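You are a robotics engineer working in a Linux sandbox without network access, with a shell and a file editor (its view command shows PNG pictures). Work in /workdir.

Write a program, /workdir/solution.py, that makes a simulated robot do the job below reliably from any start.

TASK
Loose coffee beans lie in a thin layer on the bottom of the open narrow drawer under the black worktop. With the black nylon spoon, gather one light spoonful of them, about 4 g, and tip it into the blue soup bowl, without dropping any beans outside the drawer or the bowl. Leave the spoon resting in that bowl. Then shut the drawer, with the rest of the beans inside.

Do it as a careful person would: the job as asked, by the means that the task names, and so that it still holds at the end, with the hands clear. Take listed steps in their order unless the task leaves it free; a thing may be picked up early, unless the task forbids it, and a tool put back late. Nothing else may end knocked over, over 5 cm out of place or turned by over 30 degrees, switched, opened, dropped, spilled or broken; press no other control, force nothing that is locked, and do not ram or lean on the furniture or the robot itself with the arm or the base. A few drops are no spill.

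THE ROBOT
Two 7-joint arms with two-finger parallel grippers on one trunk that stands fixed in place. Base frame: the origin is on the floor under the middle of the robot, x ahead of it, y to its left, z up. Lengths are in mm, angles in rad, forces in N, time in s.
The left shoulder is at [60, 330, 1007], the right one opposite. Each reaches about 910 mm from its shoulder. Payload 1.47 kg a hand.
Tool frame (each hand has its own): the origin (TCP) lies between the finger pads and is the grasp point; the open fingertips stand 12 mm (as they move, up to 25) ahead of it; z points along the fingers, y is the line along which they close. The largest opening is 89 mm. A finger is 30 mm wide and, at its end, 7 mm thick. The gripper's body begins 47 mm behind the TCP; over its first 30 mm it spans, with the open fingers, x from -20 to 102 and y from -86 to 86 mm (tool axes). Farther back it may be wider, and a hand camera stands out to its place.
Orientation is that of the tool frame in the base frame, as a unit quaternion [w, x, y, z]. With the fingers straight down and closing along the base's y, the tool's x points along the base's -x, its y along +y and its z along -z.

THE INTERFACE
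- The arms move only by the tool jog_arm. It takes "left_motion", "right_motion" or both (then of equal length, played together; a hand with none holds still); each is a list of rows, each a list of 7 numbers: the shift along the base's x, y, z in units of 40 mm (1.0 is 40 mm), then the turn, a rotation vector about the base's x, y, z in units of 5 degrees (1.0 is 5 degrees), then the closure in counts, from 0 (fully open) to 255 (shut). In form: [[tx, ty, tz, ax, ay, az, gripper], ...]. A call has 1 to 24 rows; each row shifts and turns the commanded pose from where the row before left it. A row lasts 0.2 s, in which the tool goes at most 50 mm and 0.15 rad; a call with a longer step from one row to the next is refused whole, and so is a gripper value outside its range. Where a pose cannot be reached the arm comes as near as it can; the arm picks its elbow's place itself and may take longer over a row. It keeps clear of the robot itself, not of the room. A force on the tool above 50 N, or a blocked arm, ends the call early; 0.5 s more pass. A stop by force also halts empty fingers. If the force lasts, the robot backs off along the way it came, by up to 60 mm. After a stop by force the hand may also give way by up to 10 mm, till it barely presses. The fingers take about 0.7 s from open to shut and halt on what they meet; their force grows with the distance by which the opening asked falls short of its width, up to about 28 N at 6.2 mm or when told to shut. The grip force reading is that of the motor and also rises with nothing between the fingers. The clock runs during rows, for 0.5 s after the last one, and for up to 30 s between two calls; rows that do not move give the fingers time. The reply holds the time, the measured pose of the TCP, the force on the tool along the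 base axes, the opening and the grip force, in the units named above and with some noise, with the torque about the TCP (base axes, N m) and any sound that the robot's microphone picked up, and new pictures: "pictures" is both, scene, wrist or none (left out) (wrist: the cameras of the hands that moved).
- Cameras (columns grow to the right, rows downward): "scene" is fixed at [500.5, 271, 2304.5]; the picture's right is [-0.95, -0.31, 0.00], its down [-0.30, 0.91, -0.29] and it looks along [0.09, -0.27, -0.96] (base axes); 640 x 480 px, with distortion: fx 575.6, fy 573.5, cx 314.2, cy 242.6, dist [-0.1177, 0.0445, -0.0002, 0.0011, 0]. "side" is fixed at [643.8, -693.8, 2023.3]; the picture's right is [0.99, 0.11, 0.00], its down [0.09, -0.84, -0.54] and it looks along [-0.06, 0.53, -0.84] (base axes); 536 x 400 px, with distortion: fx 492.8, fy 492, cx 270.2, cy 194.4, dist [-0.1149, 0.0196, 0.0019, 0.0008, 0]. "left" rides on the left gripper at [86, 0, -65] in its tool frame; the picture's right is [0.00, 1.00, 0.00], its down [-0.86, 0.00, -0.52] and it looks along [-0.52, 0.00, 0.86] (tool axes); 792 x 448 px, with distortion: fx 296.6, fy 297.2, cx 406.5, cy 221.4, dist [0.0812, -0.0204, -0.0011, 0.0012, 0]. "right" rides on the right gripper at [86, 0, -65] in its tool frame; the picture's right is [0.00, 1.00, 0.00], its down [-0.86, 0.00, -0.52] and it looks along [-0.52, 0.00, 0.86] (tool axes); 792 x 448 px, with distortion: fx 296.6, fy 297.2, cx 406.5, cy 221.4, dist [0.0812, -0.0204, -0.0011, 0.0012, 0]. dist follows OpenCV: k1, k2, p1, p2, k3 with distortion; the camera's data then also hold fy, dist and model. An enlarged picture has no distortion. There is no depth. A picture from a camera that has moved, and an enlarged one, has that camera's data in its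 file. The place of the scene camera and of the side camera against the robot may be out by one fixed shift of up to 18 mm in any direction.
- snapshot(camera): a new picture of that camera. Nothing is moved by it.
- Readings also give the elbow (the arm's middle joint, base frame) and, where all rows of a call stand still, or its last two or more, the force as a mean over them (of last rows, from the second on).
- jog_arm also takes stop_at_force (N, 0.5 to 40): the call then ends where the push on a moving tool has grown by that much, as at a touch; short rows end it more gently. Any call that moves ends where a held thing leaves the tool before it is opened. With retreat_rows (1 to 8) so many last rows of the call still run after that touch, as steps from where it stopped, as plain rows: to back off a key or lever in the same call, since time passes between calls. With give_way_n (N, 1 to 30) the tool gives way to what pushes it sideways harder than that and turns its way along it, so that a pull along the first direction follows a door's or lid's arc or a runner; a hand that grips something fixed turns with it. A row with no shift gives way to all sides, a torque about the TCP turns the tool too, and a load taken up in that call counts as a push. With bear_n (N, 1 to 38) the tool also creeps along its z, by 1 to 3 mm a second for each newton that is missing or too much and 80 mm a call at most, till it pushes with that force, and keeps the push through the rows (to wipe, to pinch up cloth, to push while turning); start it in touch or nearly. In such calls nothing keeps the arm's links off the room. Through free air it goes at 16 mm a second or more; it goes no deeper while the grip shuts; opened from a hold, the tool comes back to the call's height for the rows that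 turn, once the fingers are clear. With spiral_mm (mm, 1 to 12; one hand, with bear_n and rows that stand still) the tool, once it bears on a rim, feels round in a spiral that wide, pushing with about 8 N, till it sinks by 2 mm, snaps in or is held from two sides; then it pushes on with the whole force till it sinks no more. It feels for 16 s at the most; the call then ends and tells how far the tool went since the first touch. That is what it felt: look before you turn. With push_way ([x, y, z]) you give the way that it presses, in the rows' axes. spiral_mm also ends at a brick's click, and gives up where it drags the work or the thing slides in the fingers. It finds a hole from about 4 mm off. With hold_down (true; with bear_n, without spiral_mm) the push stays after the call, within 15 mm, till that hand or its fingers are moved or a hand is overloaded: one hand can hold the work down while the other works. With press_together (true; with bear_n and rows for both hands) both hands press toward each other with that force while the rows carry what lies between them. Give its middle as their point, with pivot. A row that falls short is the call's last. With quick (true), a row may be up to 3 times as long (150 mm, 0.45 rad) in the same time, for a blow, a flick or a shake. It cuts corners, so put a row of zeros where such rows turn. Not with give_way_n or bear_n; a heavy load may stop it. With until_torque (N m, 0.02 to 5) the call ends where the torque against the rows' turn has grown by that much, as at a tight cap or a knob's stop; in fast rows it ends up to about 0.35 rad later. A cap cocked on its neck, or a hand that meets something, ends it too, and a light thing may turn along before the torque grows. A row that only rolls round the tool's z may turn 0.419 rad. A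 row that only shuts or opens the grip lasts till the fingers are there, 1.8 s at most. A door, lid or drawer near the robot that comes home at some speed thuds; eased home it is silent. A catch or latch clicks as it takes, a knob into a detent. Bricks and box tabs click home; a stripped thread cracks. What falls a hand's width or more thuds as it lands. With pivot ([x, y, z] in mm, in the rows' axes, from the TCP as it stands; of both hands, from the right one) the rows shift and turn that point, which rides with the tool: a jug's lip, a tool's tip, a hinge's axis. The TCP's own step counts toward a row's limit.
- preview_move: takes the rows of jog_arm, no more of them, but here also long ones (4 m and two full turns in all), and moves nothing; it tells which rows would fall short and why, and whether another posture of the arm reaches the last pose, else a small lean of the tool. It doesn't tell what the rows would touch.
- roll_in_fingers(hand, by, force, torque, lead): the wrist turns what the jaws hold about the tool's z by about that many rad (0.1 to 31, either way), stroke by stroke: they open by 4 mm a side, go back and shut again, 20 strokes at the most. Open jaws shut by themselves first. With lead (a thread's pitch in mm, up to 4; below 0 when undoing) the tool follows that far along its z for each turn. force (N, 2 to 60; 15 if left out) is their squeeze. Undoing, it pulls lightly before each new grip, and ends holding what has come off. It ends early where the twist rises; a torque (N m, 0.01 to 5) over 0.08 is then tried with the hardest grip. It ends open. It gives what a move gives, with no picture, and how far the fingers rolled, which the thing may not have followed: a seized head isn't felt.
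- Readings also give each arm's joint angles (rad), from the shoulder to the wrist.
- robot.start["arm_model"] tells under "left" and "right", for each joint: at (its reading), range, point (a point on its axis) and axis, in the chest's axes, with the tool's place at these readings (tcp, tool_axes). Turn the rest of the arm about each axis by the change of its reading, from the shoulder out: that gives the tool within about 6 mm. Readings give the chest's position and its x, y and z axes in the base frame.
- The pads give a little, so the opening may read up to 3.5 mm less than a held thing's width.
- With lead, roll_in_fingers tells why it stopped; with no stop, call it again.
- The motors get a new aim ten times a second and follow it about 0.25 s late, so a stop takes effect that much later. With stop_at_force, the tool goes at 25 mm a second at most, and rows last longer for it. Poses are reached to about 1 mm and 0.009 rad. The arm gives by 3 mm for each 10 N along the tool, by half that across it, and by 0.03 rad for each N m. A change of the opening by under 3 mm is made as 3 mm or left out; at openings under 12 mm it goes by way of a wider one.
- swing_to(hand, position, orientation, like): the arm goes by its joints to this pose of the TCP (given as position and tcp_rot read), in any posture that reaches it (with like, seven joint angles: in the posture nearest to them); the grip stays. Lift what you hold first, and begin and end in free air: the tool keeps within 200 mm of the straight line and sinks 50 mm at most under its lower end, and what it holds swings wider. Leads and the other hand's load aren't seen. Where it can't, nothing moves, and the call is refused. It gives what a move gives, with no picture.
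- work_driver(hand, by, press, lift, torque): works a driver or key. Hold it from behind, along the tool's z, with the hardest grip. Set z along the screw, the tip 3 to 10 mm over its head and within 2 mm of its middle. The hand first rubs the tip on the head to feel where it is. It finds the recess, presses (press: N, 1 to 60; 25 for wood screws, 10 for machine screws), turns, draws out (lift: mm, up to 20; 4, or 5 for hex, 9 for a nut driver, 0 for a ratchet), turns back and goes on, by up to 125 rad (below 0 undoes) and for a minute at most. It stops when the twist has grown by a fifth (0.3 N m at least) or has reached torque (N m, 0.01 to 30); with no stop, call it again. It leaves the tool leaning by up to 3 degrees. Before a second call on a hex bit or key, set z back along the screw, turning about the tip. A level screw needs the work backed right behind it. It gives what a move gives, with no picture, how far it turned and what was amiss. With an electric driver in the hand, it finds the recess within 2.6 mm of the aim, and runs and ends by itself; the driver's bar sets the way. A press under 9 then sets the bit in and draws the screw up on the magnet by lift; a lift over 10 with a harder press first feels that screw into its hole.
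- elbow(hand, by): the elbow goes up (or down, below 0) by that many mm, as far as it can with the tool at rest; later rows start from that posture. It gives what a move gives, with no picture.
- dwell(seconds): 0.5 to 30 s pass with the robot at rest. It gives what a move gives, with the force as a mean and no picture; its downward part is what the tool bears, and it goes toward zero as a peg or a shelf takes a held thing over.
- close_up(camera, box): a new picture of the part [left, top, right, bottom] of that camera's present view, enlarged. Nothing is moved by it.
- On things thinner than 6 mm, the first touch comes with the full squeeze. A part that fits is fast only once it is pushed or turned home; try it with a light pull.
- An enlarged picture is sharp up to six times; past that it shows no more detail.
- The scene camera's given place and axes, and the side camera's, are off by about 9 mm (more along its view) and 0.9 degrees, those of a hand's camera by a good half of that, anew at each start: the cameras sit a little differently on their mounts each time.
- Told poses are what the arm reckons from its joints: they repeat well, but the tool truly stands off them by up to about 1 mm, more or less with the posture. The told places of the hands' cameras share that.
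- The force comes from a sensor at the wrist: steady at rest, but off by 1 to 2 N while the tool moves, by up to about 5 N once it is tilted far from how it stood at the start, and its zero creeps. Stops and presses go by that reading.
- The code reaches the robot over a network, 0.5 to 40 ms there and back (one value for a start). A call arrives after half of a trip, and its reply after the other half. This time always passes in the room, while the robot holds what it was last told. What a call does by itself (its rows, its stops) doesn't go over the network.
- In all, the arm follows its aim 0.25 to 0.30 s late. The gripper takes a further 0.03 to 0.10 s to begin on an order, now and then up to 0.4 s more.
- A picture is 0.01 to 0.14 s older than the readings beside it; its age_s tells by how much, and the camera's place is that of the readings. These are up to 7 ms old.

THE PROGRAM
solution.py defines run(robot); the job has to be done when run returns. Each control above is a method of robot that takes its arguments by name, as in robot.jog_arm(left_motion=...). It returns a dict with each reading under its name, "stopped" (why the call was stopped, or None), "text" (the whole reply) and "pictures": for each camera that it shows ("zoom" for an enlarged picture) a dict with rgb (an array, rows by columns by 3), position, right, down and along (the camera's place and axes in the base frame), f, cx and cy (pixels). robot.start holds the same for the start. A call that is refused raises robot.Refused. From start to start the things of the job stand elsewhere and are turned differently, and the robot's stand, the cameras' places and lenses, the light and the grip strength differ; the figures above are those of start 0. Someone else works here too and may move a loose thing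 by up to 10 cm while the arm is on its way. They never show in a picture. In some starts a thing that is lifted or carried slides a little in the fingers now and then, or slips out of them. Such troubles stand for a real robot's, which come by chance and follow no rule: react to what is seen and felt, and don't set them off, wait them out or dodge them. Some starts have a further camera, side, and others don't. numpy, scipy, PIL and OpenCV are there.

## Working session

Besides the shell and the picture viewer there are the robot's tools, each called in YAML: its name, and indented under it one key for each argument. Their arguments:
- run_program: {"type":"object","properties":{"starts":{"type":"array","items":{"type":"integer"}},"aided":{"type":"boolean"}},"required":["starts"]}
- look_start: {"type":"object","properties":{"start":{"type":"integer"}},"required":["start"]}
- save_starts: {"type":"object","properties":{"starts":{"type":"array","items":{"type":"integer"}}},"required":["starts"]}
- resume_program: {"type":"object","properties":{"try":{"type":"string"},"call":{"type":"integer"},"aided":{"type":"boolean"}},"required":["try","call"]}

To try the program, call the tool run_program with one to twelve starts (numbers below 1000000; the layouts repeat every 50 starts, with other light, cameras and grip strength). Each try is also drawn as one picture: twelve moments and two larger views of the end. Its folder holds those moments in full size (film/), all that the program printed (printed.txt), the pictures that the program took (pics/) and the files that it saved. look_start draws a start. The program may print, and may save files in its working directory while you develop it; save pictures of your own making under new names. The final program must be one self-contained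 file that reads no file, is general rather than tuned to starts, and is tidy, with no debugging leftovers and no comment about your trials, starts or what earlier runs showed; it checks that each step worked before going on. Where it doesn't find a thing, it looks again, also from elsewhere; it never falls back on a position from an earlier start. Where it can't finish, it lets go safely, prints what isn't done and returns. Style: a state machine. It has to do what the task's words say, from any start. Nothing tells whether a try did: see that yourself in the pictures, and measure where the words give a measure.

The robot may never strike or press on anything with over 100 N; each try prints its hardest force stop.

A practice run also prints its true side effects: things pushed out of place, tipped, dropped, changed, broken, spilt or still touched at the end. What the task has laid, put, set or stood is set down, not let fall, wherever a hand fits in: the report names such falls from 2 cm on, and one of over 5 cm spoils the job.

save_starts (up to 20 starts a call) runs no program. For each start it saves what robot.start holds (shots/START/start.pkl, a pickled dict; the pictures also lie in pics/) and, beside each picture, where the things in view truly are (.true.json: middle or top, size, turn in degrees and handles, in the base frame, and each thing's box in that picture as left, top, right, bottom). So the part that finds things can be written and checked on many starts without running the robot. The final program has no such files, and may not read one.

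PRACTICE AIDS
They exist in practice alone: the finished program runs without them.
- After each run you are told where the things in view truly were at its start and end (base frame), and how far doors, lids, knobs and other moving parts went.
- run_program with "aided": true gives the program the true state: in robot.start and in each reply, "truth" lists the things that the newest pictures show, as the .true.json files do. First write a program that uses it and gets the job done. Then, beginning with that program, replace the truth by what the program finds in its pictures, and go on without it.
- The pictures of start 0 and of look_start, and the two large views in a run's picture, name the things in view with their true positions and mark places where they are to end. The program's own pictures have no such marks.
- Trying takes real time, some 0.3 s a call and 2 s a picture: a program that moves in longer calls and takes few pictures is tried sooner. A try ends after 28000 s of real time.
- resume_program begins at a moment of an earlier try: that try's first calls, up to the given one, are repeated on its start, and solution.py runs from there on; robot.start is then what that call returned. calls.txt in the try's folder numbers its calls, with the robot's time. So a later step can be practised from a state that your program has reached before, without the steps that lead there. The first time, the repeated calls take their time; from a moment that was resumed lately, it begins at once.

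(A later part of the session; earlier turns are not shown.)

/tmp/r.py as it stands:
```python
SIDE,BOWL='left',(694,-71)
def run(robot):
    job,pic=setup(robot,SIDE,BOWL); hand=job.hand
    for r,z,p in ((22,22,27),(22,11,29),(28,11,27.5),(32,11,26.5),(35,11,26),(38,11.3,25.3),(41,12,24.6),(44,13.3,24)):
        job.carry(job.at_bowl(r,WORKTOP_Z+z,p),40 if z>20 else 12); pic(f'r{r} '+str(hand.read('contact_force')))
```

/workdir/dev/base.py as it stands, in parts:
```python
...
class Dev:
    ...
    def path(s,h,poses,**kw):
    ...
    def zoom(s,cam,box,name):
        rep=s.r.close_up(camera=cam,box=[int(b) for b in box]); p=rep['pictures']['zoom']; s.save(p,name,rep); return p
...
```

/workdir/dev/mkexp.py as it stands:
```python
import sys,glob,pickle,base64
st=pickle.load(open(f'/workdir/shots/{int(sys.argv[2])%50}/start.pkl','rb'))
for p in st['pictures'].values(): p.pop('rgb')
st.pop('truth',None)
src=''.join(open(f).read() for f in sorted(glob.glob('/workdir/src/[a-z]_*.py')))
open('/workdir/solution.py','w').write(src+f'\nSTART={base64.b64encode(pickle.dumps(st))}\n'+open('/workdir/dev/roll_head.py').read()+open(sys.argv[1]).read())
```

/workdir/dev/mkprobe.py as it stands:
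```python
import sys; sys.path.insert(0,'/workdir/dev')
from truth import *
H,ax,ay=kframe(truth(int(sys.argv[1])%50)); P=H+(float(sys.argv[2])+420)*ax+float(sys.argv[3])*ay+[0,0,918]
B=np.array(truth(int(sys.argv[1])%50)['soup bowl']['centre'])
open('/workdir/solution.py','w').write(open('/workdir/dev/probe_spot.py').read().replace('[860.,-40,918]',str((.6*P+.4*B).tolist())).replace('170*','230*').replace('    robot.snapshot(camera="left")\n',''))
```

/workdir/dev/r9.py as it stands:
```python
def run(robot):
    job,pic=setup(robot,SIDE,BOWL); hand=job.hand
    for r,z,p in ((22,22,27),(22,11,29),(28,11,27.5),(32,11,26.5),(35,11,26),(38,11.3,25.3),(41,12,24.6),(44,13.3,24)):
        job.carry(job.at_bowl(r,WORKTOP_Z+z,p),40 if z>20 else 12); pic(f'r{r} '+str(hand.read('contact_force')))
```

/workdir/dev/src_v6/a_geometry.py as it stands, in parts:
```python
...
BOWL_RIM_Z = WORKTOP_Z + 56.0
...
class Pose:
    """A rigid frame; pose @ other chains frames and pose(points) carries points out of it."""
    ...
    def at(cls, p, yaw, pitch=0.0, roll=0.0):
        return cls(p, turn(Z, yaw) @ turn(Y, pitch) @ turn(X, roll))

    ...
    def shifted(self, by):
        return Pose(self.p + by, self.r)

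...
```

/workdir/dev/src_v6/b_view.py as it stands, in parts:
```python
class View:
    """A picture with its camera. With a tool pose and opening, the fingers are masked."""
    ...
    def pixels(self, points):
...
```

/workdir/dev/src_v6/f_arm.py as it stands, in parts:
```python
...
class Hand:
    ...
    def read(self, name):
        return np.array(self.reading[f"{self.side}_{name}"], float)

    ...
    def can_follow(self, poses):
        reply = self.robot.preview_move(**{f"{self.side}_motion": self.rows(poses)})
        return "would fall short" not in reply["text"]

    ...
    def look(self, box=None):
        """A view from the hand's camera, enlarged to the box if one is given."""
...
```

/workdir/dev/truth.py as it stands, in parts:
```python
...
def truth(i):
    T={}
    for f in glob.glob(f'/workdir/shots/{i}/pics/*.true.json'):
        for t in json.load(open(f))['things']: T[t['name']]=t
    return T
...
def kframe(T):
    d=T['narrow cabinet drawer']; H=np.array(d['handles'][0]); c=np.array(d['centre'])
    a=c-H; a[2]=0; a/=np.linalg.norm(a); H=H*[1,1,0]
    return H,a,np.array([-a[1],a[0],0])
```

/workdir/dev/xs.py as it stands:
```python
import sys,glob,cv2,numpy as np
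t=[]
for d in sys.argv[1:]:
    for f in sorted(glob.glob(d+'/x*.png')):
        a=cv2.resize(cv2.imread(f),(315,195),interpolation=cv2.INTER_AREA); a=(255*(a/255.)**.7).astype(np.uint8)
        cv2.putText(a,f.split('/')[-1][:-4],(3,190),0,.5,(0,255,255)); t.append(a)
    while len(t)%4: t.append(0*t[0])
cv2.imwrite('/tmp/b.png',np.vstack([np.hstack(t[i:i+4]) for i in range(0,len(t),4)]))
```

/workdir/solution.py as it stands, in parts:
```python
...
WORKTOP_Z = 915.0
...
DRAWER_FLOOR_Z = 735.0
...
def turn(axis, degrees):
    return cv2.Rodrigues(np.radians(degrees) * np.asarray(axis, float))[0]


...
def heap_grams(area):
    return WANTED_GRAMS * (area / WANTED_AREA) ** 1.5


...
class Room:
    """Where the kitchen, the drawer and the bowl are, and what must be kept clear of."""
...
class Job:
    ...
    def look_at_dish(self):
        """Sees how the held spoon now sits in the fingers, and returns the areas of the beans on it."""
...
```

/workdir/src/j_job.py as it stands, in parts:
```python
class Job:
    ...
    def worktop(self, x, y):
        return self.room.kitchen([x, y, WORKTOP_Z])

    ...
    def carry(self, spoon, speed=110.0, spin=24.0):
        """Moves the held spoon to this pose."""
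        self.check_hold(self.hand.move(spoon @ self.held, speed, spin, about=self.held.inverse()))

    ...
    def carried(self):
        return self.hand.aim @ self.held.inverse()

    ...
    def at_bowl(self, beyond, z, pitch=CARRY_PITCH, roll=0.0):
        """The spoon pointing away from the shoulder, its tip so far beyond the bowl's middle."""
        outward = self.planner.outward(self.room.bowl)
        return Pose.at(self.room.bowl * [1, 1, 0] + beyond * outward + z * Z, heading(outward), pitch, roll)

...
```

resume_program:
  try: "055_start763454"
  call: 69

```text
start 763454: the program ran to its end; ended at 148 s after 17 calls; force stops 0; side effects: pan spoon is still touched; picture: runs/079_start763454/film.png
truly, at the start (base frame, mm): nylon spoon middle [890.0, 166.0, 919.0], turned 113.0 degrees; narrow cabinet drawer middle [503.0, -200.0, 767.0], slid to 420.0 (shut 0.0, open 430.0); soup bowl middle [801.0, -47.0, 943.0], turned -1.0 degrees
truly, at the end (base frame, mm): nylon spoon middle [759.0, -26.0, 965.0], turned -117.0 degrees; narrow cabinet drawer middle [503.0, -200.0, 767.0], slid to 420.0 (shut 0.0, open 430.0); soup bowl middle [801.0, -47.0, 943.0], turned -1.0 degrees; dishwasher cycle button middle [708.0, 53.0, 812.0], slid to -0.0 (shut 0.0, open 2.0); dishwasher dry button middle [704.0, 23.0, 805.0], slid to -0.0 (shut 0.0, open 2.0); sea salt canister middle [1076.0, -184.0, 1023.0], turned -139.0 degrees; cooking spray can middle [1069.0, -282.0, 1021.0], turned -137.0 degrees
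truly, parts that move: narrow cabinet drawer slides from 0 (shut) to 430 (open) mm: 420 at the start, 420 to 420 on the way, 420 at the end; dishwasher cycle button slides from 0 (shut) to 2 (open) mm: -0 at the start, -0 to -0 on the way, -0 at the end; dishwasher dry button slides from 0 (shut) to 2 (open) mm: -0 at the start, -0 to -0 on the way, -0 at the end; dishwasher start button slides from 0 (shut) to 2 (open) mm: -0 at the start, -0 to -0 on the way, -0 at the end
[-3.70672904  1.90805808 -0.31204368]
```

```bash
cd /workdir && (echo "SIDE,BOWL='left',(777,-130)"; cat dev/r9.py) > /tmp/r.py; python3 dev/mkexp.py /tmp/r.py 325
```

```text
(no output)
```

resume_program:
  try: "040_start325"
  call: 63

```text
start 325: the program ran to its end; ended at 147 s after 17 calls; force stops 0; side effects: pan spoon is still touched; picture: runs/080_start325/film.png
truly, at the start (base frame, mm): nylon spoon middle [794.0, 244.0, 919.0], turned -58.0 degrees; narrow cabinet drawer middle [419.0, -234.0, 767.0], slid to 420.0 (shut 0.0, open 430.0); soup bowl middle [777.0, -130.0, 943.0], turned 78.0 degrees
truly, at the end (base frame, mm): nylon spoon middle [735.0, -103.0, 966.0], turned -123.0 degrees; narrow cabinet drawer middle [419.0, -234.0, 767.0], slid to 420.0 (shut 0.0, open 430.0); soup bowl middle [777.0, -130.0, 943.0], turned 78.0 degrees; dishwasher start button middle [609.0, -37.0, 805.0], slid to -0.0 (shut 0.0, open 2.0); dishwasher dry button middle [611.0, -3.0, 805.0], slid to -0.0 (shut 0.0, open 2.0); dishwasher cycle button middle [614.0, 27.0, 812.0], slid to -0.0 (shut 0.0, open 2.0); sea salt canister middle [991.0, -194.0, 1023.0], turned -136.0 degrees; cooking spray can middle [989.0, -292.0, 1021.0], turned -134.0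 degrees; spray can cap middle [989.0, -292.0, 1144.0], turned -134.0 degrees; peppercorn jar middle [1070.0, -216.0, 985.0], turned -94.0 degrees; oil bottle middle [970.0, -385.0, 1021.0], turned -84.0 degrees; lid middle [970.0, -385.0, 1121.0], turned -84.0 degrees; foil box middle [1131.0, -105.0, 941.0], turned -41.0 degrees; foil box lid middle [1140.0, -95.0, 990.0], turned to 58.0 degrees (shut 0.0, open 130.0); foil roll middle [1134.0, -101.0, 936.0], turned -41.0 degrees
truly, parts that move: narrow cabinet drawer slides from 0 (shut) to 430 (open) mm: 420 at the start, 420 to 420 on the way, 420 at the end; dishwasher cycle button slides from 0 (shut) to 2 (open) mm: -0 at the start, -0 to -0 on the way, -0 at the end; dishwasher dry button slides from 0 (shut) to 2 (open) mm: -0 at the start, -0 to -0 on the way, -0 at the end; dishwasher start button slides from 0 (shut) to 2 (open) mm: -0 at the start, -0 to -0 on the way, -0 at the end; front left burner knob turns from 0 (shut) to 200 (open) degrees: 0 at the start, 0 to 0 on the way, 0 at the end; sign slider slides from 0 (shut) to 88 (open) mm: -0 at the start, -0 to -0 on the way, -0 at the end; back left burner knob turns from 0 (shut) to 200 (open) degrees: 0 at the start, 0 to 0 on the way, 0 at the end; foil box lid turns from 0 (shut) to 130 (open) degrees: 58 at the start, 58 to 58 on the way, 58 at the end
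[ 0.19031138 -0.2726428   2.40386009]
```

```bash
cd /workdir && (echo "SIDE,BOWL='left',(694,-71)"; cat dev/r9.py) > /tmp/r.py; python3 dev/mkexp.py /tmp/r.py 1039
```

```text
(no output)
```

resume_program:
  try: "045_start1039"
  call: 86

```text
start 1039: the program ran to its end; ended at 182 s after 17 calls; force stops 0; side effects: pan spoon is still touched; picture: runs/081_start1039/film.png
truly, at the start (base frame, mm): nylon spoon middle [673.0, 266.0, 919.0], turned 28.0 degrees; narrow cabinet drawer middle [382.0, -214.0, 767.0], slid to 420.0 (shut 0.0, open 430.0); soup bowl middle [694.0, -71.0, 943.0], turned -99.0 degrees; dishwasher cycle button middle [570.0, 51.0, 812.0], slid to -0.0 (shut 0.0, open 2.0); dishwasher dry button middle [569.0, 21.0, 805.0], slid to -0.0 (shut 0.0, open 2.0); dishwasher start button middle [567.0, -13.0, 805.0], slid to -0.0 (shut 0.0, open 2.0)
truly, at the end (base frame, mm): nylon spoon middle [651.0, -47.0, 967.0], turned -123.0 degrees; narrow cabinet drawer middle [382.0, -214.0, 767.0], slid to 420.0 (shut 0.0, open 430.0); soup bowl middle [694.0, -71.0, 943.0], turned -99.0 degrees; dishwasher start button middle [567.0, -13.0, 805.0], slid to -0.0 (shut 0.0, open 2.0); dishwasher dry button middle [569.0, 21.0, 805.0], slid to -0.0 (shut 0.0, open 2.0); dishwasher cycle button middle [570.0, 51.0, 812.0], slid to -0.0 (shut 0.0, open 2.0); sea salt canister middle [953.0, -161.0, 1023.0], turned -135.0 degrees; cooking spray can middle [953.0, -259.0, 1021.0], turned -133.0 degrees; spray can cap middle [953.0, -259.0, 1144.0], turned -133.0 degrees; peppercorn jar middle [1032.0, -181.0, 985.0], turned -93.0 degrees; oil bottle middle [936.0, -353.0, 1021.0], turned -83.0 degrees
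truly, parts that move: narrow cabinet drawer slides from 0 (shut) to 430 (open) mm: 420 at the start, 420 to 420 on the way, 420 at the end; dishwasher cycle button slides from 0 (shut) to 2 (open) mm: -0 at the start, -0 to -0 on the way, -0 at the end; dishwasher dry button slides from 0 (shut) to 2 (open) mm: -0 at the start, -0 to -0 on the way, -0 at the end; dishwasher start button slides from 0 (shut) to 2 (open) mm: -0 at the start, -0 to -0 on the way, -0 at the end; front left burner knob turns from 0 (shut) to 200 (open) degrees: 0 at the start, 0 to 0 on the way, 0 at the end; foil box lid turns from 0 (shut) to 130 (open) degrees: 58 at the start, 58 to 58 on the way, 58 at the end; sign slider slides from 0 (shut) to 88 (open) mm: -0 at the start, -0 to -0 on the way, -0 at the end; back left burner knob turns from 0 (shut) to 200 (open) degrees: 0 at the start, 0 to 0 on the way, 0 at the end
[1.97529221 3.22010949 1.90401933]
```

```bash
cd /workdir && python3 dev/build.py; python3 dev/xs.py $(ls -d runs/* | tail -3)
```

```text
1533 lines
```

View /tmp/b.png

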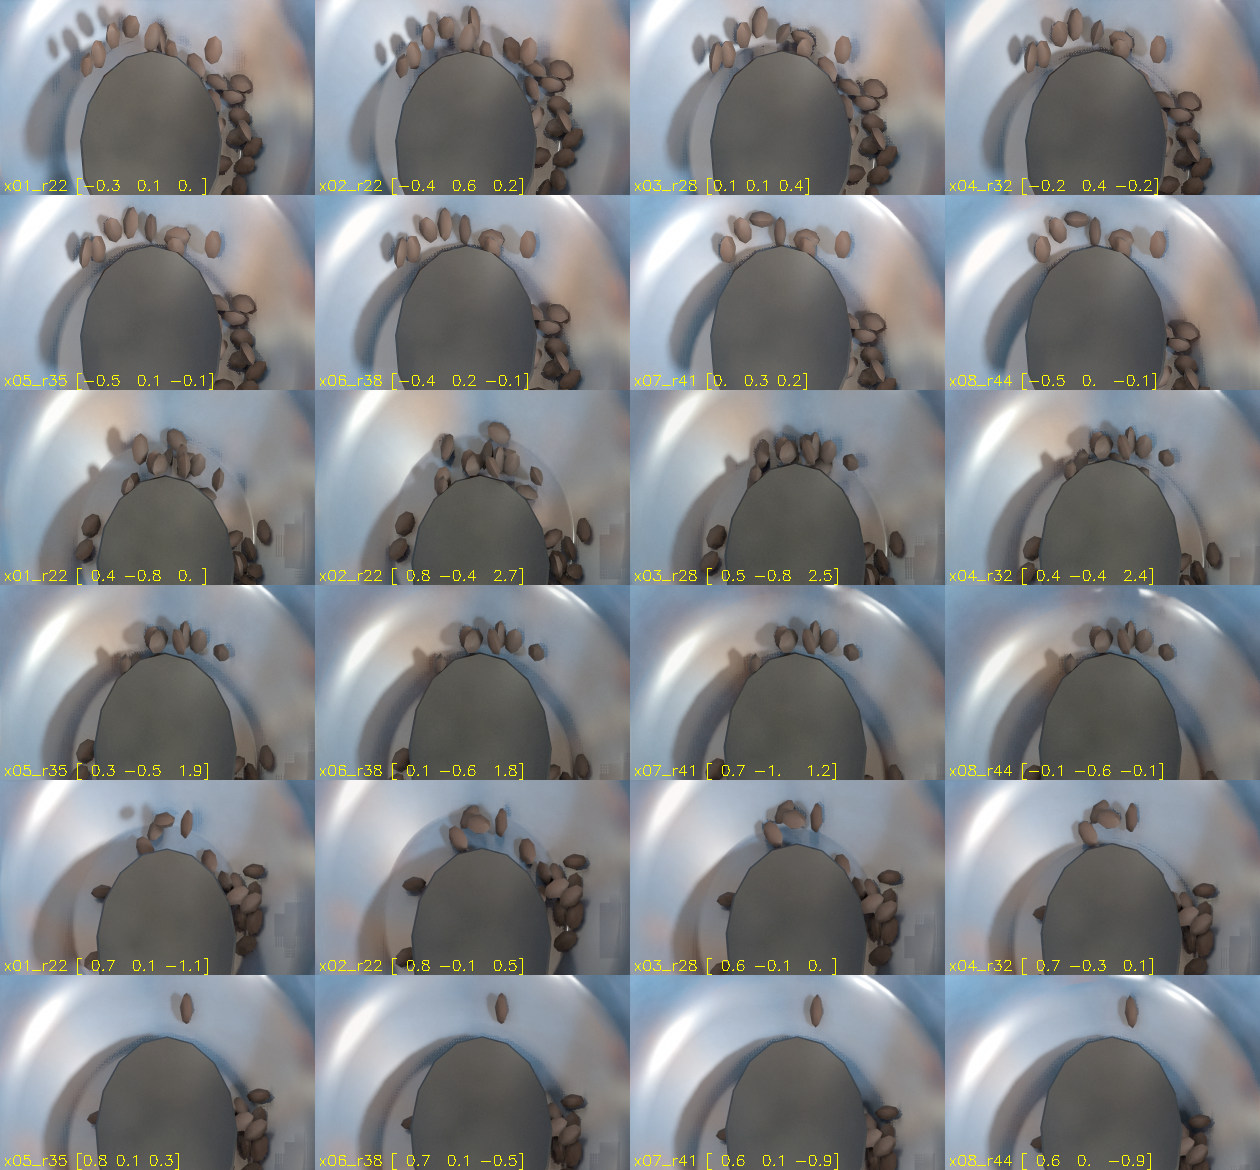

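```bash
cd /workdir && cat >> dev/roll_head.py <<'E'
def inspect(job,robot):
    job.room.kitchen=Pose.at(KITCHEN[:3],KITCHEN[3])
    hand=job.hand
    outward=job.planner.outward(job.room.bowl)
    for back in (0,40,80,120,160):
        g=job.at_bowl(-back,BOWL_RIM_Z+110,25)
        if hand.can_follow([hand.aim.shifted(40*Z),g@job.held]): break
    job.carry(job.carried.shifted(40*Z-10*outward),25)
    robot.close_up(camera=hand.side,box=[250,0,560,190])
    job.carry(g); hand.look()
    for name in ('scene','side'):
        try: v=View(robot.snapshot(camera=name)["pictures"][name])
        except robot.Refused: continue
        for x,y in ((150,0),(150,330)):
            P=job.worktop(x,y); u,w=v.pixels(P); h=240*v.focal[0]/np.linalg.norm(v.camera.p-P)
            robot.close_up(camera=name,box=[int(u-h),int(w-h*.75),int(u+h),int(w+h*.75)])
E
python3 - <<'E'
s=open('dev/mkexp.py').read()
s=s.replace("src=''.join","sys.path.insert(0,'/workdir/dev')\nfrom truth import *\nT=truth(int(sys.argv[2])%50); H,ax,ay=kframe(T); K=[*(H+420*ax).tolist(),float(np.degrees(np.arctan2(ax[1],ax[0])))]\nsrc=''.join").replace("f'\\nSTART=","f'\\nKITCHEN={K}\\nSTART=")
open('dev/mkexp.py','w').write(s)
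E
(echo "SIDE,BOWL='left',(694,-71)"; echo "
def run(robot):
    job,pic=setup(robot,SIDE,BOWL); job.held=PEN_GRIPS[0].held; inspect(job,robot)") > /tmp/r.py; python3 dev/mkexp.py /tmp/r.py 1039; tail -3 runs/081*/calls.txt
```

```text
101 180.8 s close_up
102 182.2 s jog_arm
103 182.2 s close_up
```

resume_program:
  try: "081_start1039"
  call: 103

```text
start 1039: the program ran to its end; ended at 188 s after 12 calls; force stops 0; side effects: pan spoon is still touched; picture: runs/082_start1039/film.png
truly, at the start (base frame, mm): nylon spoon middle [673.0, 266.0, 919.0], turned 28.0 degrees; narrow cabinet drawer middle [382.0, -214.0, 767.0], slid to 420.0 (shut 0.0, open 430.0); soup bowl middle [694.0, -71.0, 943.0], turned -99.0 degrees; dishwasher cycle button middle [570.0, 51.0, 812.0], slid to -0.0 (shut 0.0, open 2.0); dishwasher dry button middle [569.0, 21.0, 805.0], slid to -0.0 (shut 0.0, open 2.0); dishwasher start button middle [567.0, -13.0, 805.0], slid to -0.0 (shut 0.0, open 2.0)
truly, at the end (base frame, mm): nylon spoon middle [615.0, -22.0, 1121.0], turned -123.0 degrees; narrow cabinet drawer middle [382.0, -214.0, 767.0], slid to 420.0 (shut 0.0, open 430.0); soup bowl middle [694.0, -71.0, 943.0], turned -99.0 degrees; dishwasher cycle button middle [570.0, 51.0, 812.0], slid to -0.0 (shut 0.0, open 2.0); dishwasher start button middle [567.0, -13.0, 805.0], slid to -0.0 (shut 0.0, open 2.0); dishwasher dry button middle [569.0, 21.0, 805.0], slid to -0.0 (shut 0.0, open 2.0); sea salt canister middle [953.0, -161.0, 1023.0], turned -135.0 degrees; spray can cap middle [953.0, -259.0, 1144.0], turned -133.0 degrees
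truly, parts that move: narrow cabinet drawer slides from 0 (shut) to 430 (open) mm: 420 at the start, 420 to 420 on the way, 420 at the end; dishwasher cycle button slides from 0 (shut) to 2 (open) mm: -0 at the start, -0 to -0 on the way, -0 at the end; dishwasher dry button slides from 0 (shut) to 2 (open) mm: -0 at the start, -0 to -0 on the way, -0 at the end; dishwasher start button slides from 0 (shut) to 2 (open) mm: -0 at the start, -0 to -0 on the way, -0 at the end
[ 17.16873291 -12.35385088 -28.47333359]
```

```bash
cd /workdir && python3 dev/build.py; cat > dev/insp.py <<'E'
import cv2,glob,numpy as np,sys
d=sys.argv[1]
z=sorted(glob.glob(d+'/pics/*zoom.png')+glob.glob(d+'/pics/*left.png')+glob.glob(d+'/pics/*right.png'))[-6:]
t=[cv2.resize((255*(cv2.imread(f)/255.)**.7).astype(np.uint8),(700,460)) for f in z]
cv2.imwrite('/tmp/a.png',np.vstack([np.hstack(t[i:i+2]) for i in range(0,len(t),2)]))
E
python3 dev/insp.py $(ls -d runs/* | tail -1)
```

```text
1533 lines
```

View /tmp/a.png

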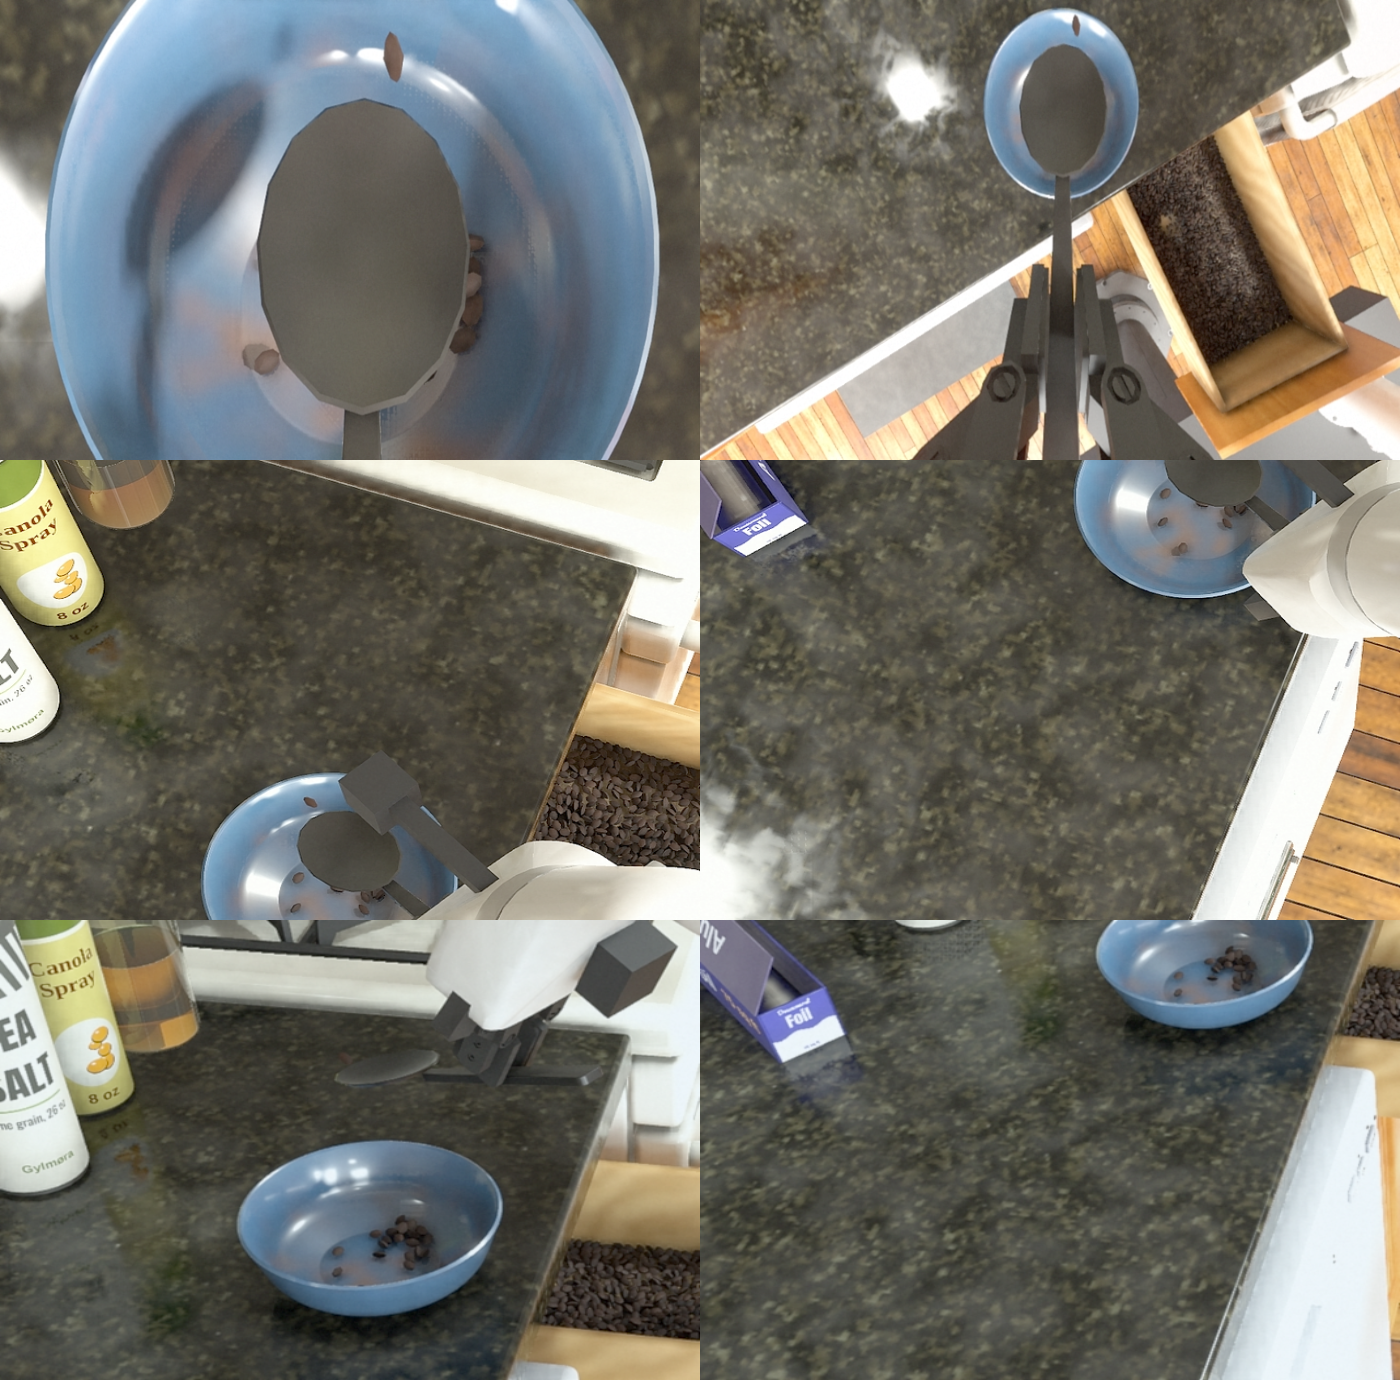

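```bash
cd /workdir && cat > dev/j1.py <<'E'

STYLES={
 'A':lambda s,e:([[s-10,30,28],[s,15,28],[s+30,-2,28],[e,-2,28],[e+16,3,14],[e+20,30,8],[min(e+20,-35),70,4]],[3,6,(e-s-30)/6,8,7,6]),
 'B':lambda s,e:([[s-35,30,48],[s-25,14,48],[s+25,0,48],[s+32,0,28],[e,-1,28],[e+16,3,14],[e+20,30,8],[min(e+20,-35),70,4]],[3,10,8,(e-s-30)/6,8,7,6]),
}
def scooping(self,spot,stroke):
    (start,lane)=spot
    keys,rows=STYLES[STYLE](start,start+30+stroke); keys=np.array(keys,float); rows=np.cumsum([0]+rows)
    steps=np.linspace(0,rows[-1],int(rows[-1])+1)
    path=np.transpose([np.interp(steps,rows,c) for c in keys.T])
    spoons=[self.at(p[0],lane+(p[3] if len(p)>3 else 0),DRAWER_FLOOR_Z+p[1],p[2]) for p in path]
    n=int(rows[-4])+1
    return spoons[:n],spoons[n:]
Room.scooping=scooping
class Exp(Job):
    n=0
    def pic(self,name):
        p=self.robot.close_up(camera=self.hand.side,box=[300,0,510,130])["pictures"]["zoom"]
        self.n+=1; cv2.imwrite(f"x{self.n:02d}_{name}.png",np.asarray(p["rgb"])[...,::-1])
    def judge_heap(self):
        top=self.room.at(-28,0,WORKTOP_Z+40)
        self.carry(top,60,12); g=heap_grams(self.look_at_dish()[0]); print('heap',round(g,1))
        self.carry(self.room.at(-60,0,825),110); self.carry(self.room.at(-100,0,785,55),90,25); self.carry(self.room.at(-60,0,850,16))
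        self.loaded=False
        mid=self.room.at(-80,0,890,16)
        for roll in (0,90,0,-90):
            goal=mid@Pose(r=turn(X,roll))
            if self.hand.can_follow([goal@self.held]): self.carry(goal,130,30)
            else: print('no roll',roll)
        self.carry(mid,130,30); self.carry(top); self.pic(f'{STYLE} {g:.1f}g'); self.look_at_dish()
        if self.scoops>=4: return None
        self.carry(self.room.at(-70,0,830,8))
        return self.scoop
def run(robot): Exp(robot).run()
E
cat > dev/mkj.py <<'E'
import sys,glob
src=''.join(open(f).read() for f in sorted(glob.glob('/workdir/src/[a-z]_*.py')))
open('/workdir/solution.py','w').write(src+'\n'+sys.argv[2]+'\n'+open(sys.argv[1]).read())
E
python3 dev/mkj.py dev/j1.py "STYLE='A'"
```

```text
(no output)
```

run_program:
  starts: [15,11,25,325]
  aided: true

```text
start 15: the program ran to its end; ended at 207 s after 118 calls; force stops 0; side effects: pan spoon is still touched; picture: runs/083_start15/film.png
truly, at the start (base frame, mm): nylon spoon middle [905.0, 200.0, 919.0], turned -110.0 degrees; narrow cabinet drawer middle [408.0, -252.0, 767.0], slid to 420.0 (shut 0.0, open 430.0); soup bowl middle [729.0, -150.0, 943.0], turned -64.0 degrees
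truly, at the end (base frame, mm): nylon spoon middle [484.0, -241.0, 958.0], turned -85.0 degrees; narrow cabinet drawer middle [408.0, -252.0, 767.0], slid to 420.0 (shut 0.0, open 430.0); soup bowl middle [729.0, -150.0, 943.0], turned -64.0 degrees; dishwasher start button middle [563.0, -26.0, 805.0], slid to -0.0 (shut 0.0, open 2.0); front left burner knob middle [594.0, -576.0, 842.0], turned to 0.0 degrees (shut 0.0, open 200.0)
truly, parts that move: narrow cabinet drawer slides from 0 (shut) to 430 (open) mm: 420 at the start, 420 to 420 on the way, 420 at the end; dishwasher cycle button slides from 0 (shut) to 2 (open) mm: -0 at the start, -0 to -0 on the way, -0 at the end; dishwasher dry button slides from 0 (shut) to 2 (open) mm: -0 at the start, -0 to -0 on the way, -0 at the end; dishwasher start button slides from 0 (shut) to 2 (open) mm: -0 at the start, -0 to -0 on the way, -0 at the end; front left burner knob turns from 0 (shut) to 200 (open) degrees: 0 at the start, 0 to 0 on the way, 0 at the end; foil box lid turns from 0 (shut) to 130 (open) degrees: 58 at the start, 58 to 58 on the way, 58 at the end; back left burner knob turns from 0 (shut) to 200 (open) degrees: 0 at the start, 0 to 0 on the way, 0 at the end
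heap 4.5
no roll 90
heap 2.4
no roll 90
heap 6.3
no roll 90
heap 2.6
no roll 90
Not done: tip the beans into the bowl, leave the spoon in the bowl, shut the drawer.

start 11: the program ran to its end; ended at 234 s after 124 calls; force stops 0; side effects: pan spoon is still touched; picture: runs/083_start11/film.png
truly, at the start (base frame, mm): nylon spoon middle [688.0, 131.0, 919.0], turned -173.0 degrees; narrow cabinet drawer middle [419.0, -128.0, 767.0], slid to 420.0 (shut 0.0, open 430.0); soup bowl middle [715.0, -181.0, 943.0], turned -163.0 degrees; dishwasher start button middle [589.0, 87.0, 805.0], slid to -0.0 (shut 0.0, open 2.0); dishwasher cycle button middle [587.0, 151.0, 812.0], slid to -0.0 (shut 0.0, open 2.0); dishwasher dry button middle [588.0, 121.0, 805.0], slid to -0.0 (shut 0.0, open 2.0)
truly, at the end (base frame, mm): nylon spoon middle [496.0, -123.0, 960.0], turned -89.0 degrees; narrow cabinet drawer middle [419.0, -128.0, 767.0], slid to 420.0 (shut 0.0, open 430.0); soup bowl middle [715.0, -181.0, 943.0], turned -163.0 degrees; dishwasher start button middle [589.0, 87.0, 805.0], slid to -0.0 (shut 0.0, open 2.0); dishwasher cycle button middle [587.0, 151.0, 812.0], slid to -0.0 (shut 0.0, open 2.0); front left burner knob middle [583.0, -464.0, 842.0], turned to 0.0 degrees (shut 0.0, open 200.0)
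truly, parts that move: narrow cabinet drawer slides from 0 (shut) to 430 (open) mm: 420 at the start, 420 to 420 on the way, 420 at the end; dishwasher start button slides from 0 (shut) to 2 (open) mm: -0 at the start, -0 to -0 on the way, -0 at the end; dishwasher cycle button slides from 0 (shut) to 2 (open) mm: -0 at the start, -0 to -0 on the way, -0 at the end; dishwasher dry button slides from 0 (shut) to 2 (open) mm: -0 at the start, -0 to -0 on the way, -0 at the end; front left burner knob turns from 0 (shut) to 200 (open) degrees: 0 at the start, 0 to 0 on the way, 0 at the end; foil box lid turns from 0 (shut) to 130 (open) degrees: 58 at the start, 58 to 58 on the way, 58 at the end; sign slider slides from 0 (shut) to 88 (open) mm: -0 at the start, -0 to -0 on the way, -0 at the end; back left burner knob turns from 0 (shut) to 200 (open) degrees: 0 at the start, 0 to 0 on the way, 0 at the end
heap 6.4
heap 4.3
heap 5.8
heap 4.1
Not done: tip the beans into the bowl, leave the spoon in the bowl, shut the drawer.

start 25: the program ran to its end; ended at 236 s after 131 calls; force stops 0; side effects: pan spoon is still touched; picture: runs/083_start25/film.png
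truly, at the start (base frame, mm): nylon spoon middle [794.0, 244.0, 919.0], turned -58.0 degrees; narrow cabinet drawer middle [419.0, -234.0, 767.0], slid to 420.0 (shut 0.0, open 430.0); soup bowl middle [777.0, -130.0, 943.0], turned 78.0 degrees
truly, at the end (base frame, mm): nylon spoon middle [494.0, -239.0, 958.0], turned -94.0 degrees; narrow cabinet drawer middle [419.0, -234.0, 767.0], slid to 420.0 (shut 0.0, open 430.0); soup bowl middle [777.0, -130.0, 943.0], turned 78.0 degrees; dishwasher start button middle [609.0, -37.0, 805.0], slid to -0.0 (shut 0.0, open 2.0); dishwasher dry button middle [611.0, -3.0, 805.0], slid to -0.0 (shut 0.0, open 2.0); dishwasher cycle button middle [614.0, 27.0, 812.0], slid to -0.0 (shut 0.0, open 2.0); front left burner knob middle [549.0, -584.0, 842.0], turned to 0.0 degrees (shut 0.0, open 200.0)
truly, parts that move: narrow cabinet drawer slides from 0 (shut) to 430 (open) mm: 420 at the start, 420 to 420 on the way, 420 at the end; dishwasher start button slides from 0 (shut) to 2 (open) mm: -0 at the start, -0 to -0 on the way, -0 at the end; dishwasher dry button slides from 0 (shut) to 2 (open) mm: -0 at the start, -0 to -0 on the way, -0 at the end; dishwasher cycle button slides from 0 (shut) to 2 (open) mm: -0 at the start, -0 to -0 on the way, -0 at the end; front left burner knob turns from 0 (shut) to 200 (open) degrees: 0 at the start, 0 to 0 on the way, 0 at the end; sign slider slides from 0 (shut) to 88 (open) mm: -0 at the start, -0 to -0 on the way, -0 at the end; back left burner knob turns from 0 (shut) to 200 (open) degrees: 0 at the start, 0 to 0 on the way, 0 at the end
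heap 4.5
no roll 90
heap 2.8
no roll 90
heap 7.6
no roll 90
heap 4.1
Trouble in judge_heap: the arm fell short
heap 0.1
no roll 90
Not done: tip the beans into the bowl, leave the spoon in the bowl, shut the drawer.

start 325: the program ran to its end; ended at 211 s after 119 calls; force stops 0; side effects: pan spoon is still touched; picture: runs/083_start325/film.png
truly, at the start (base frame, mm): nylon spoon middle [794.0, 244.0, 919.0], turned -58.0 degrees; narrow cabinet drawer middle [419.0, -234.0, 767.0], slid to 420.0 (shut 0.0, open 430.0); soup bowl middle [777.0, -130.0, 943.0], turned 78.0 degrees
truly, at the end (base frame, mm): nylon spoon middle [493.0, -241.0, 960.0], turned -94.0 degrees; narrow cabinet drawer middle [419.0, -234.0, 767.0], slid to 420.0 (shut 0.0, open 430.0); soup bowl middle [777.0, -130.0, 943.0], turned 78.0 degrees; dishwasher start button middle [609.0, -37.0, 805.0], slid to -0.0 (shut 0.0, open 2.0); dishwasher dry button middle [611.0, -3.0, 805.0], slid to -0.0 (shut 0.0, open 2.0); dishwasher cycle button middle [614.0, 27.0, 812.0], slid to -0.0 (shut 0.0, open 2.0); front left burner knob middle [549.0, -584.0, 842.0], turned to 0.0 degrees (shut 0.0, open 200.0)
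truly, parts that move: narrow cabinet drawer slides from 0 (shut) to 430 (open) mm: 420 at the start, 420 to 420 on the way, 420 at the end; dishwasher cycle button slides from 0 (shut) to 2 (open) mm: -0 at the start, -0 to -0 on the way, -0 at the end; dishwasher dry button slides from 0 (shut) to 2 (open) mm: -0 at the start, -0 to -0 on the way, -0 at the end; dishwasher start button slides from 0 (shut) to 2 (open) mm: -0 at the start, -0 to -0 on the way, -0 at the end; front left burner knob turns from 0 (shut) to 200 (open) degrees: 0 at the start, 0 to 0 on the way, 0 at the end; sign slider slides from 0 (shut) to 88 (open) mm: -0 at the start, -0 to -0 on the way, -0 at the end; back left burner knob turns from 0 (shut) to 200 (open) degrees: 0 at the start, 0 to 0 on the way, 0 at the end
heap 3.2
no roll 90
heap 1.0
no roll 90
heap 3.0
no roll 90
heap 3.8
no roll 90
Not done: tip the beans into the bowl, leave the spoon in the bowl, shut the drawer.
```

```bash
cd /workdir && python3 dev/mkj.py dev/j1.py "STYLE='B'"
```

```text
(no output)
```

run_program:
  starts: [15,11,25,325]
  aided: true

```text
start 15: the program ran to its end; ended at 221 s after 118 calls; force stops 0; side effects: pan spoon is still touched; picture: runs/084_start15/film.png
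truly, at the start (base frame, mm): nylon spoon middle [905.0, 200.0, 919.0], turned -110.0 degrees; narrow cabinet drawer middle [408.0, -252.0, 767.0], slid to 420.0 (shut 0.0, open 430.0); soup bowl middle [729.0, -150.0, 943.0], turned -64.0 degrees
truly, at the end (base frame, mm): nylon spoon middle [488.0, -242.0, 960.0], turned -84.0 degrees; narrow cabinet drawer middle [408.0, -252.0, 767.0], slid to 420.0 (shut 0.0, open 430.0); soup bowl middle [729.0, -150.0, 943.0], turned -64.0 degrees; dishwasher start button middle [563.0, -26.0, 805.0], slid to -0.0 (shut 0.0, open 2.0); dishwasher dry button middle [559.0, 8.0, 805.0], slid to -0.0 (shut 0.0, open 2.0); front left burner knob middle [594.0, -576.0, 842.0], turned to 0.0 degrees (shut 0.0, open 200.0)
truly, parts that move: narrow cabinet drawer slides from 0 (shut) to 430 (open) mm: 420 at the start, 420 to 420 on the way, 420 at the end; dishwasher cycle button slides from 0 (shut) to 2 (open) mm: -0 at the start, -0 to -0 on the way, -0 at the end; dishwasher dry button slides from 0 (shut) to 2 (open) mm: -0 at the start, -0 to -0 on the way, -0 at the end; dishwasher start button slides from 0 (shut) to 2 (open) mm: -0 at the start, -0 to -0 on the way, -0 at the end; front left burner knob turns from 0 (shut) to 200 (open) degrees: 0 at the start, 0 to 0 on the way, 0 at the end; foil box lid turns from 0 (shut) to 130 (open) degrees: 58 at the start, 58 to 58 on the way, 58 at the end; back left burner knob turns from 0 (shut) to 200 (open) degrees: 0 at the start, 0 to 0 on the way, 0 at the end
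heap 6.4
no roll 90
heap 2.9
no roll 90
heap 5.3
no roll 90
heap 2.1
no roll 90
Not done: tip the beans into the bowl, leave the spoon in the bowl, shut the drawer.

start 11: the program ran to its end; ended at 248 s after 124 calls; force stops 0; side effects: pan spoon is still touched; picture: runs/084_start11/film.png
truly, at the start (base frame, mm): nylon spoon middle [688.0, 131.0, 919.0], turned -173.0 degrees; narrow cabinet drawer middle [419.0, -128.0, 767.0], slid to 420.0 (shut 0.0, open 430.0); soup bowl middle [715.0, -181.0, 943.0], turned -163.0 degrees; dishwasher start button middle [589.0, 87.0, 805.0], slid to -0.0 (shut 0.0, open 2.0); dishwasher cycle button middle [587.0, 151.0, 812.0], slid to -0.0 (shut 0.0, open 2.0); dishwasher dry button middle [588.0, 121.0, 805.0], slid to -0.0 (shut 0.0, open 2.0)
truly, at the end (base frame, mm): nylon spoon middle [498.0, -123.0, 960.0], turned -88.0 degrees; narrow cabinet drawer middle [419.0, -128.0, 767.0], slid to 420.0 (shut 0.0, open 430.0); soup bowl middle [715.0, -181.0, 943.0], turned -163.0 degrees; dishwasher start button middle [589.0, 87.0, 805.0], slid to -0.0 (shut 0.0, open 2.0); dishwasher cycle button middle [587.0, 151.0, 812.0], slid to -0.0 (shut 0.0, open 2.0); front left burner knob middle [583.0, -464.0, 842.0], turned to 0.0 degrees (shut 0.0, open 200.0)
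truly, parts that move: narrow cabinet drawer slides from 0 (shut) to 430 (open) mm: 420 at the start, 420 to 420 on the way, 420 at the end; dishwasher start button slides from 0 (shut) to 2 (open) mm: -0 at the start, -0 to -0 on the way, -0 at the end; dishwasher cycle button slides from 0 (shut) to 2 (open) mm: -0 at the start, -0 to -0 on the way, -0 at the end; dishwasher dry button slides from 0 (shut) to 2 (open) mm: -0 at the start, -0 to -0 on the way, -0 at the end; front left burner knob turns from 0 (shut) to 200 (open) degrees: 0 at the start, 0 to 0 on the way, 0 at the end; foil box lid turns from 0 (shut) to 130 (open) degrees: 58 at the start, 58 to 58 on the way, 58 at the end; sign slider slides from 0 (shut) to 88 (open) mm: -0 at the start, -0 to -0 on the way, -0 at the end; back left burner knob turns from 0 (shut) to 200 (open) degrees: 0 at the start, 0 to 0 on the way, 0 at the end
heap 4.5
heap 3.2
heap 5.4
heap 4.3
Not done: tip the beans into the bowl, leave the spoon in the bowl, shut the drawer.

start 25: the program ran to its end; ended at 225 s after 122 calls; force stops 0; side effects: pan spoon is still touched; picture: runs/084_start25/film.png
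truly, at the start (base frame, mm): nylon spoon middle [794.0, 244.0, 919.0], turned -58.0 degrees; narrow cabinet drawer middle [419.0, -234.0, 767.0], slid to 420.0 (shut 0.0, open 430.0); soup bowl middle [777.0, -130.0, 943.0], turned 78.0 degrees
truly, at the end (base frame, mm): nylon spoon middle [497.0, -241.0, 958.0], turned -94.0 degrees; narrow cabinet drawer middle [419.0, -234.0, 767.0], slid to 420.0 (shut 0.0, open 430.0); soup bowl middle [777.0, -130.0, 943.0], turned 78.0 degrees; dishwasher start button middle [609.0, -37.0, 805.0], slid to -0.0 (shut 0.0, open 2.0); dishwasher dry button middle [611.0, -3.0, 805.0], slid to -0.0 (shut 0.0, open 2.0); dishwasher cycle button middle [614.0, 27.0, 812.0], slid to -0.0 (shut 0.0, open 2.0); front left burner knob middle [549.0, -584.0, 842.0], turned to 0.0 degrees (shut 0.0, open 200.0)
truly, parts that move: narrow cabinet drawer slides from 0 (shut) to 430 (open) mm: 420 at the start, 420 to 420 on the way, 420 at the end; dishwasher start button slides from 0 (shut) to 2 (open) mm: -0 at the start, -0 to -0 on the way, -0 at the end; dishwasher dry button slides from 0 (shut) to 2 (open) mm: -0 at the start, -0 to -0 on the way, -0 at the end; dishwasher cycle button slides from 0 (shut) to 2 (open) mm: -0 at the start, -0 to -0 on the way, -0 at the end; front left burner knob turns from 0 (shut) to 200 (open) degrees: 0 at the start, 0 to 0 on the way, 0 at the end; sign slider slides from 0 (shut) to 88 (open) mm: -0 at the start, -0 to -0 on the way, -0 at the end; back left burner knob turns from 0 (shut) to 200 (open) degrees: 0 at the start, 0 to 0 on the way, 0 at the end
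heap 5.4
no roll 90
heap 5.2
no roll 90
heap 7.4
no roll 90
heap 1.2
no roll 90
Not done: tip the beans into the bowl, leave the spoon in the bowl, shut the drawer.

start 325: the program ran to its end; ended at 223 s after 119 calls; force stops 0; side effects: pan spoon is still touched; picture: runs/084_start325/film.png
truly, at the start (base frame, mm): nylon spoon middle [794.0, 244.0, 919.0], turned -58.0 degrees; narrow cabinet drawer middle [419.0, -234.0, 767.0], slid to 420.0 (shut 0.0, open 430.0); soup bowl middle [777.0, -130.0, 943.0], turned 78.0 degrees
truly, at the end (base frame, mm): nylon spoon middle [496.0, -242.0, 959.0], turned -94.0 degrees; narrow cabinet drawer middle [419.0, -234.0, 767.0], slid to 420.0 (shut 0.0, open 430.0); soup bowl middle [777.0, -130.0, 943.0], turned 78.0 degrees; dishwasher start button middle [609.0, -37.0, 805.0], slid to -0.0 (shut 0.0, open 2.0); dishwasher dry button middle [611.0, -3.0, 805.0], slid to -0.0 (shut 0.0, open 2.0); dishwasher cycle button middle [614.0, 27.0, 812.0], slid to -0.0 (shut 0.0, open 2.0); front left burner knob middle [549.0, -584.0, 842.0], turned to 0.0 degrees (shut 0.0, open 200.0)
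truly, parts that move: narrow cabinet drawer slides from 0 (shut) to 430 (open) mm: 420 at the start, 420 to 420 on the way, 420 at the end; dishwasher cycle button slides from 0 (shut) to 2 (open) mm: -0 at the start, -0 to -0 on the way, -0 at the end; dishwasher dry button slides from 0 (shut) to 2 (open) mm: -0 at the start, -0 to -0 on the way, -0 at the end; dishwasher start button slides from 0 (shut) to 2 (open) mm: -0 at the start, -0 to -0 on the way, -0 at the end; front left burner knob turns from 0 (shut) to 200 (open) degrees: 0 at the start, 0 to 0 on the way, 0 at the end; sign slider slides from 0 (shut) to 88 (open) mm: -0 at the start, -0 to -0 on the way, -0 at the end; back left burner knob turns from 0 (shut) to 200 (open) degrees: 0 at the start, 0 to 0 on the way, 0 at the end
heap 5.7
no roll 90
heap 6.9
no roll 90
heap 8.0
no roll 90
heap 2.1
no roll 90
Not done: tip the beans into the bowl, leave the spoon in the bowl, shut the drawer.
```

```bash
cd /workdir; python3 dev/build.py; python3 dev/xs.py $(ls -d runs/* | tail -8)
```

```text
1533 lines
```

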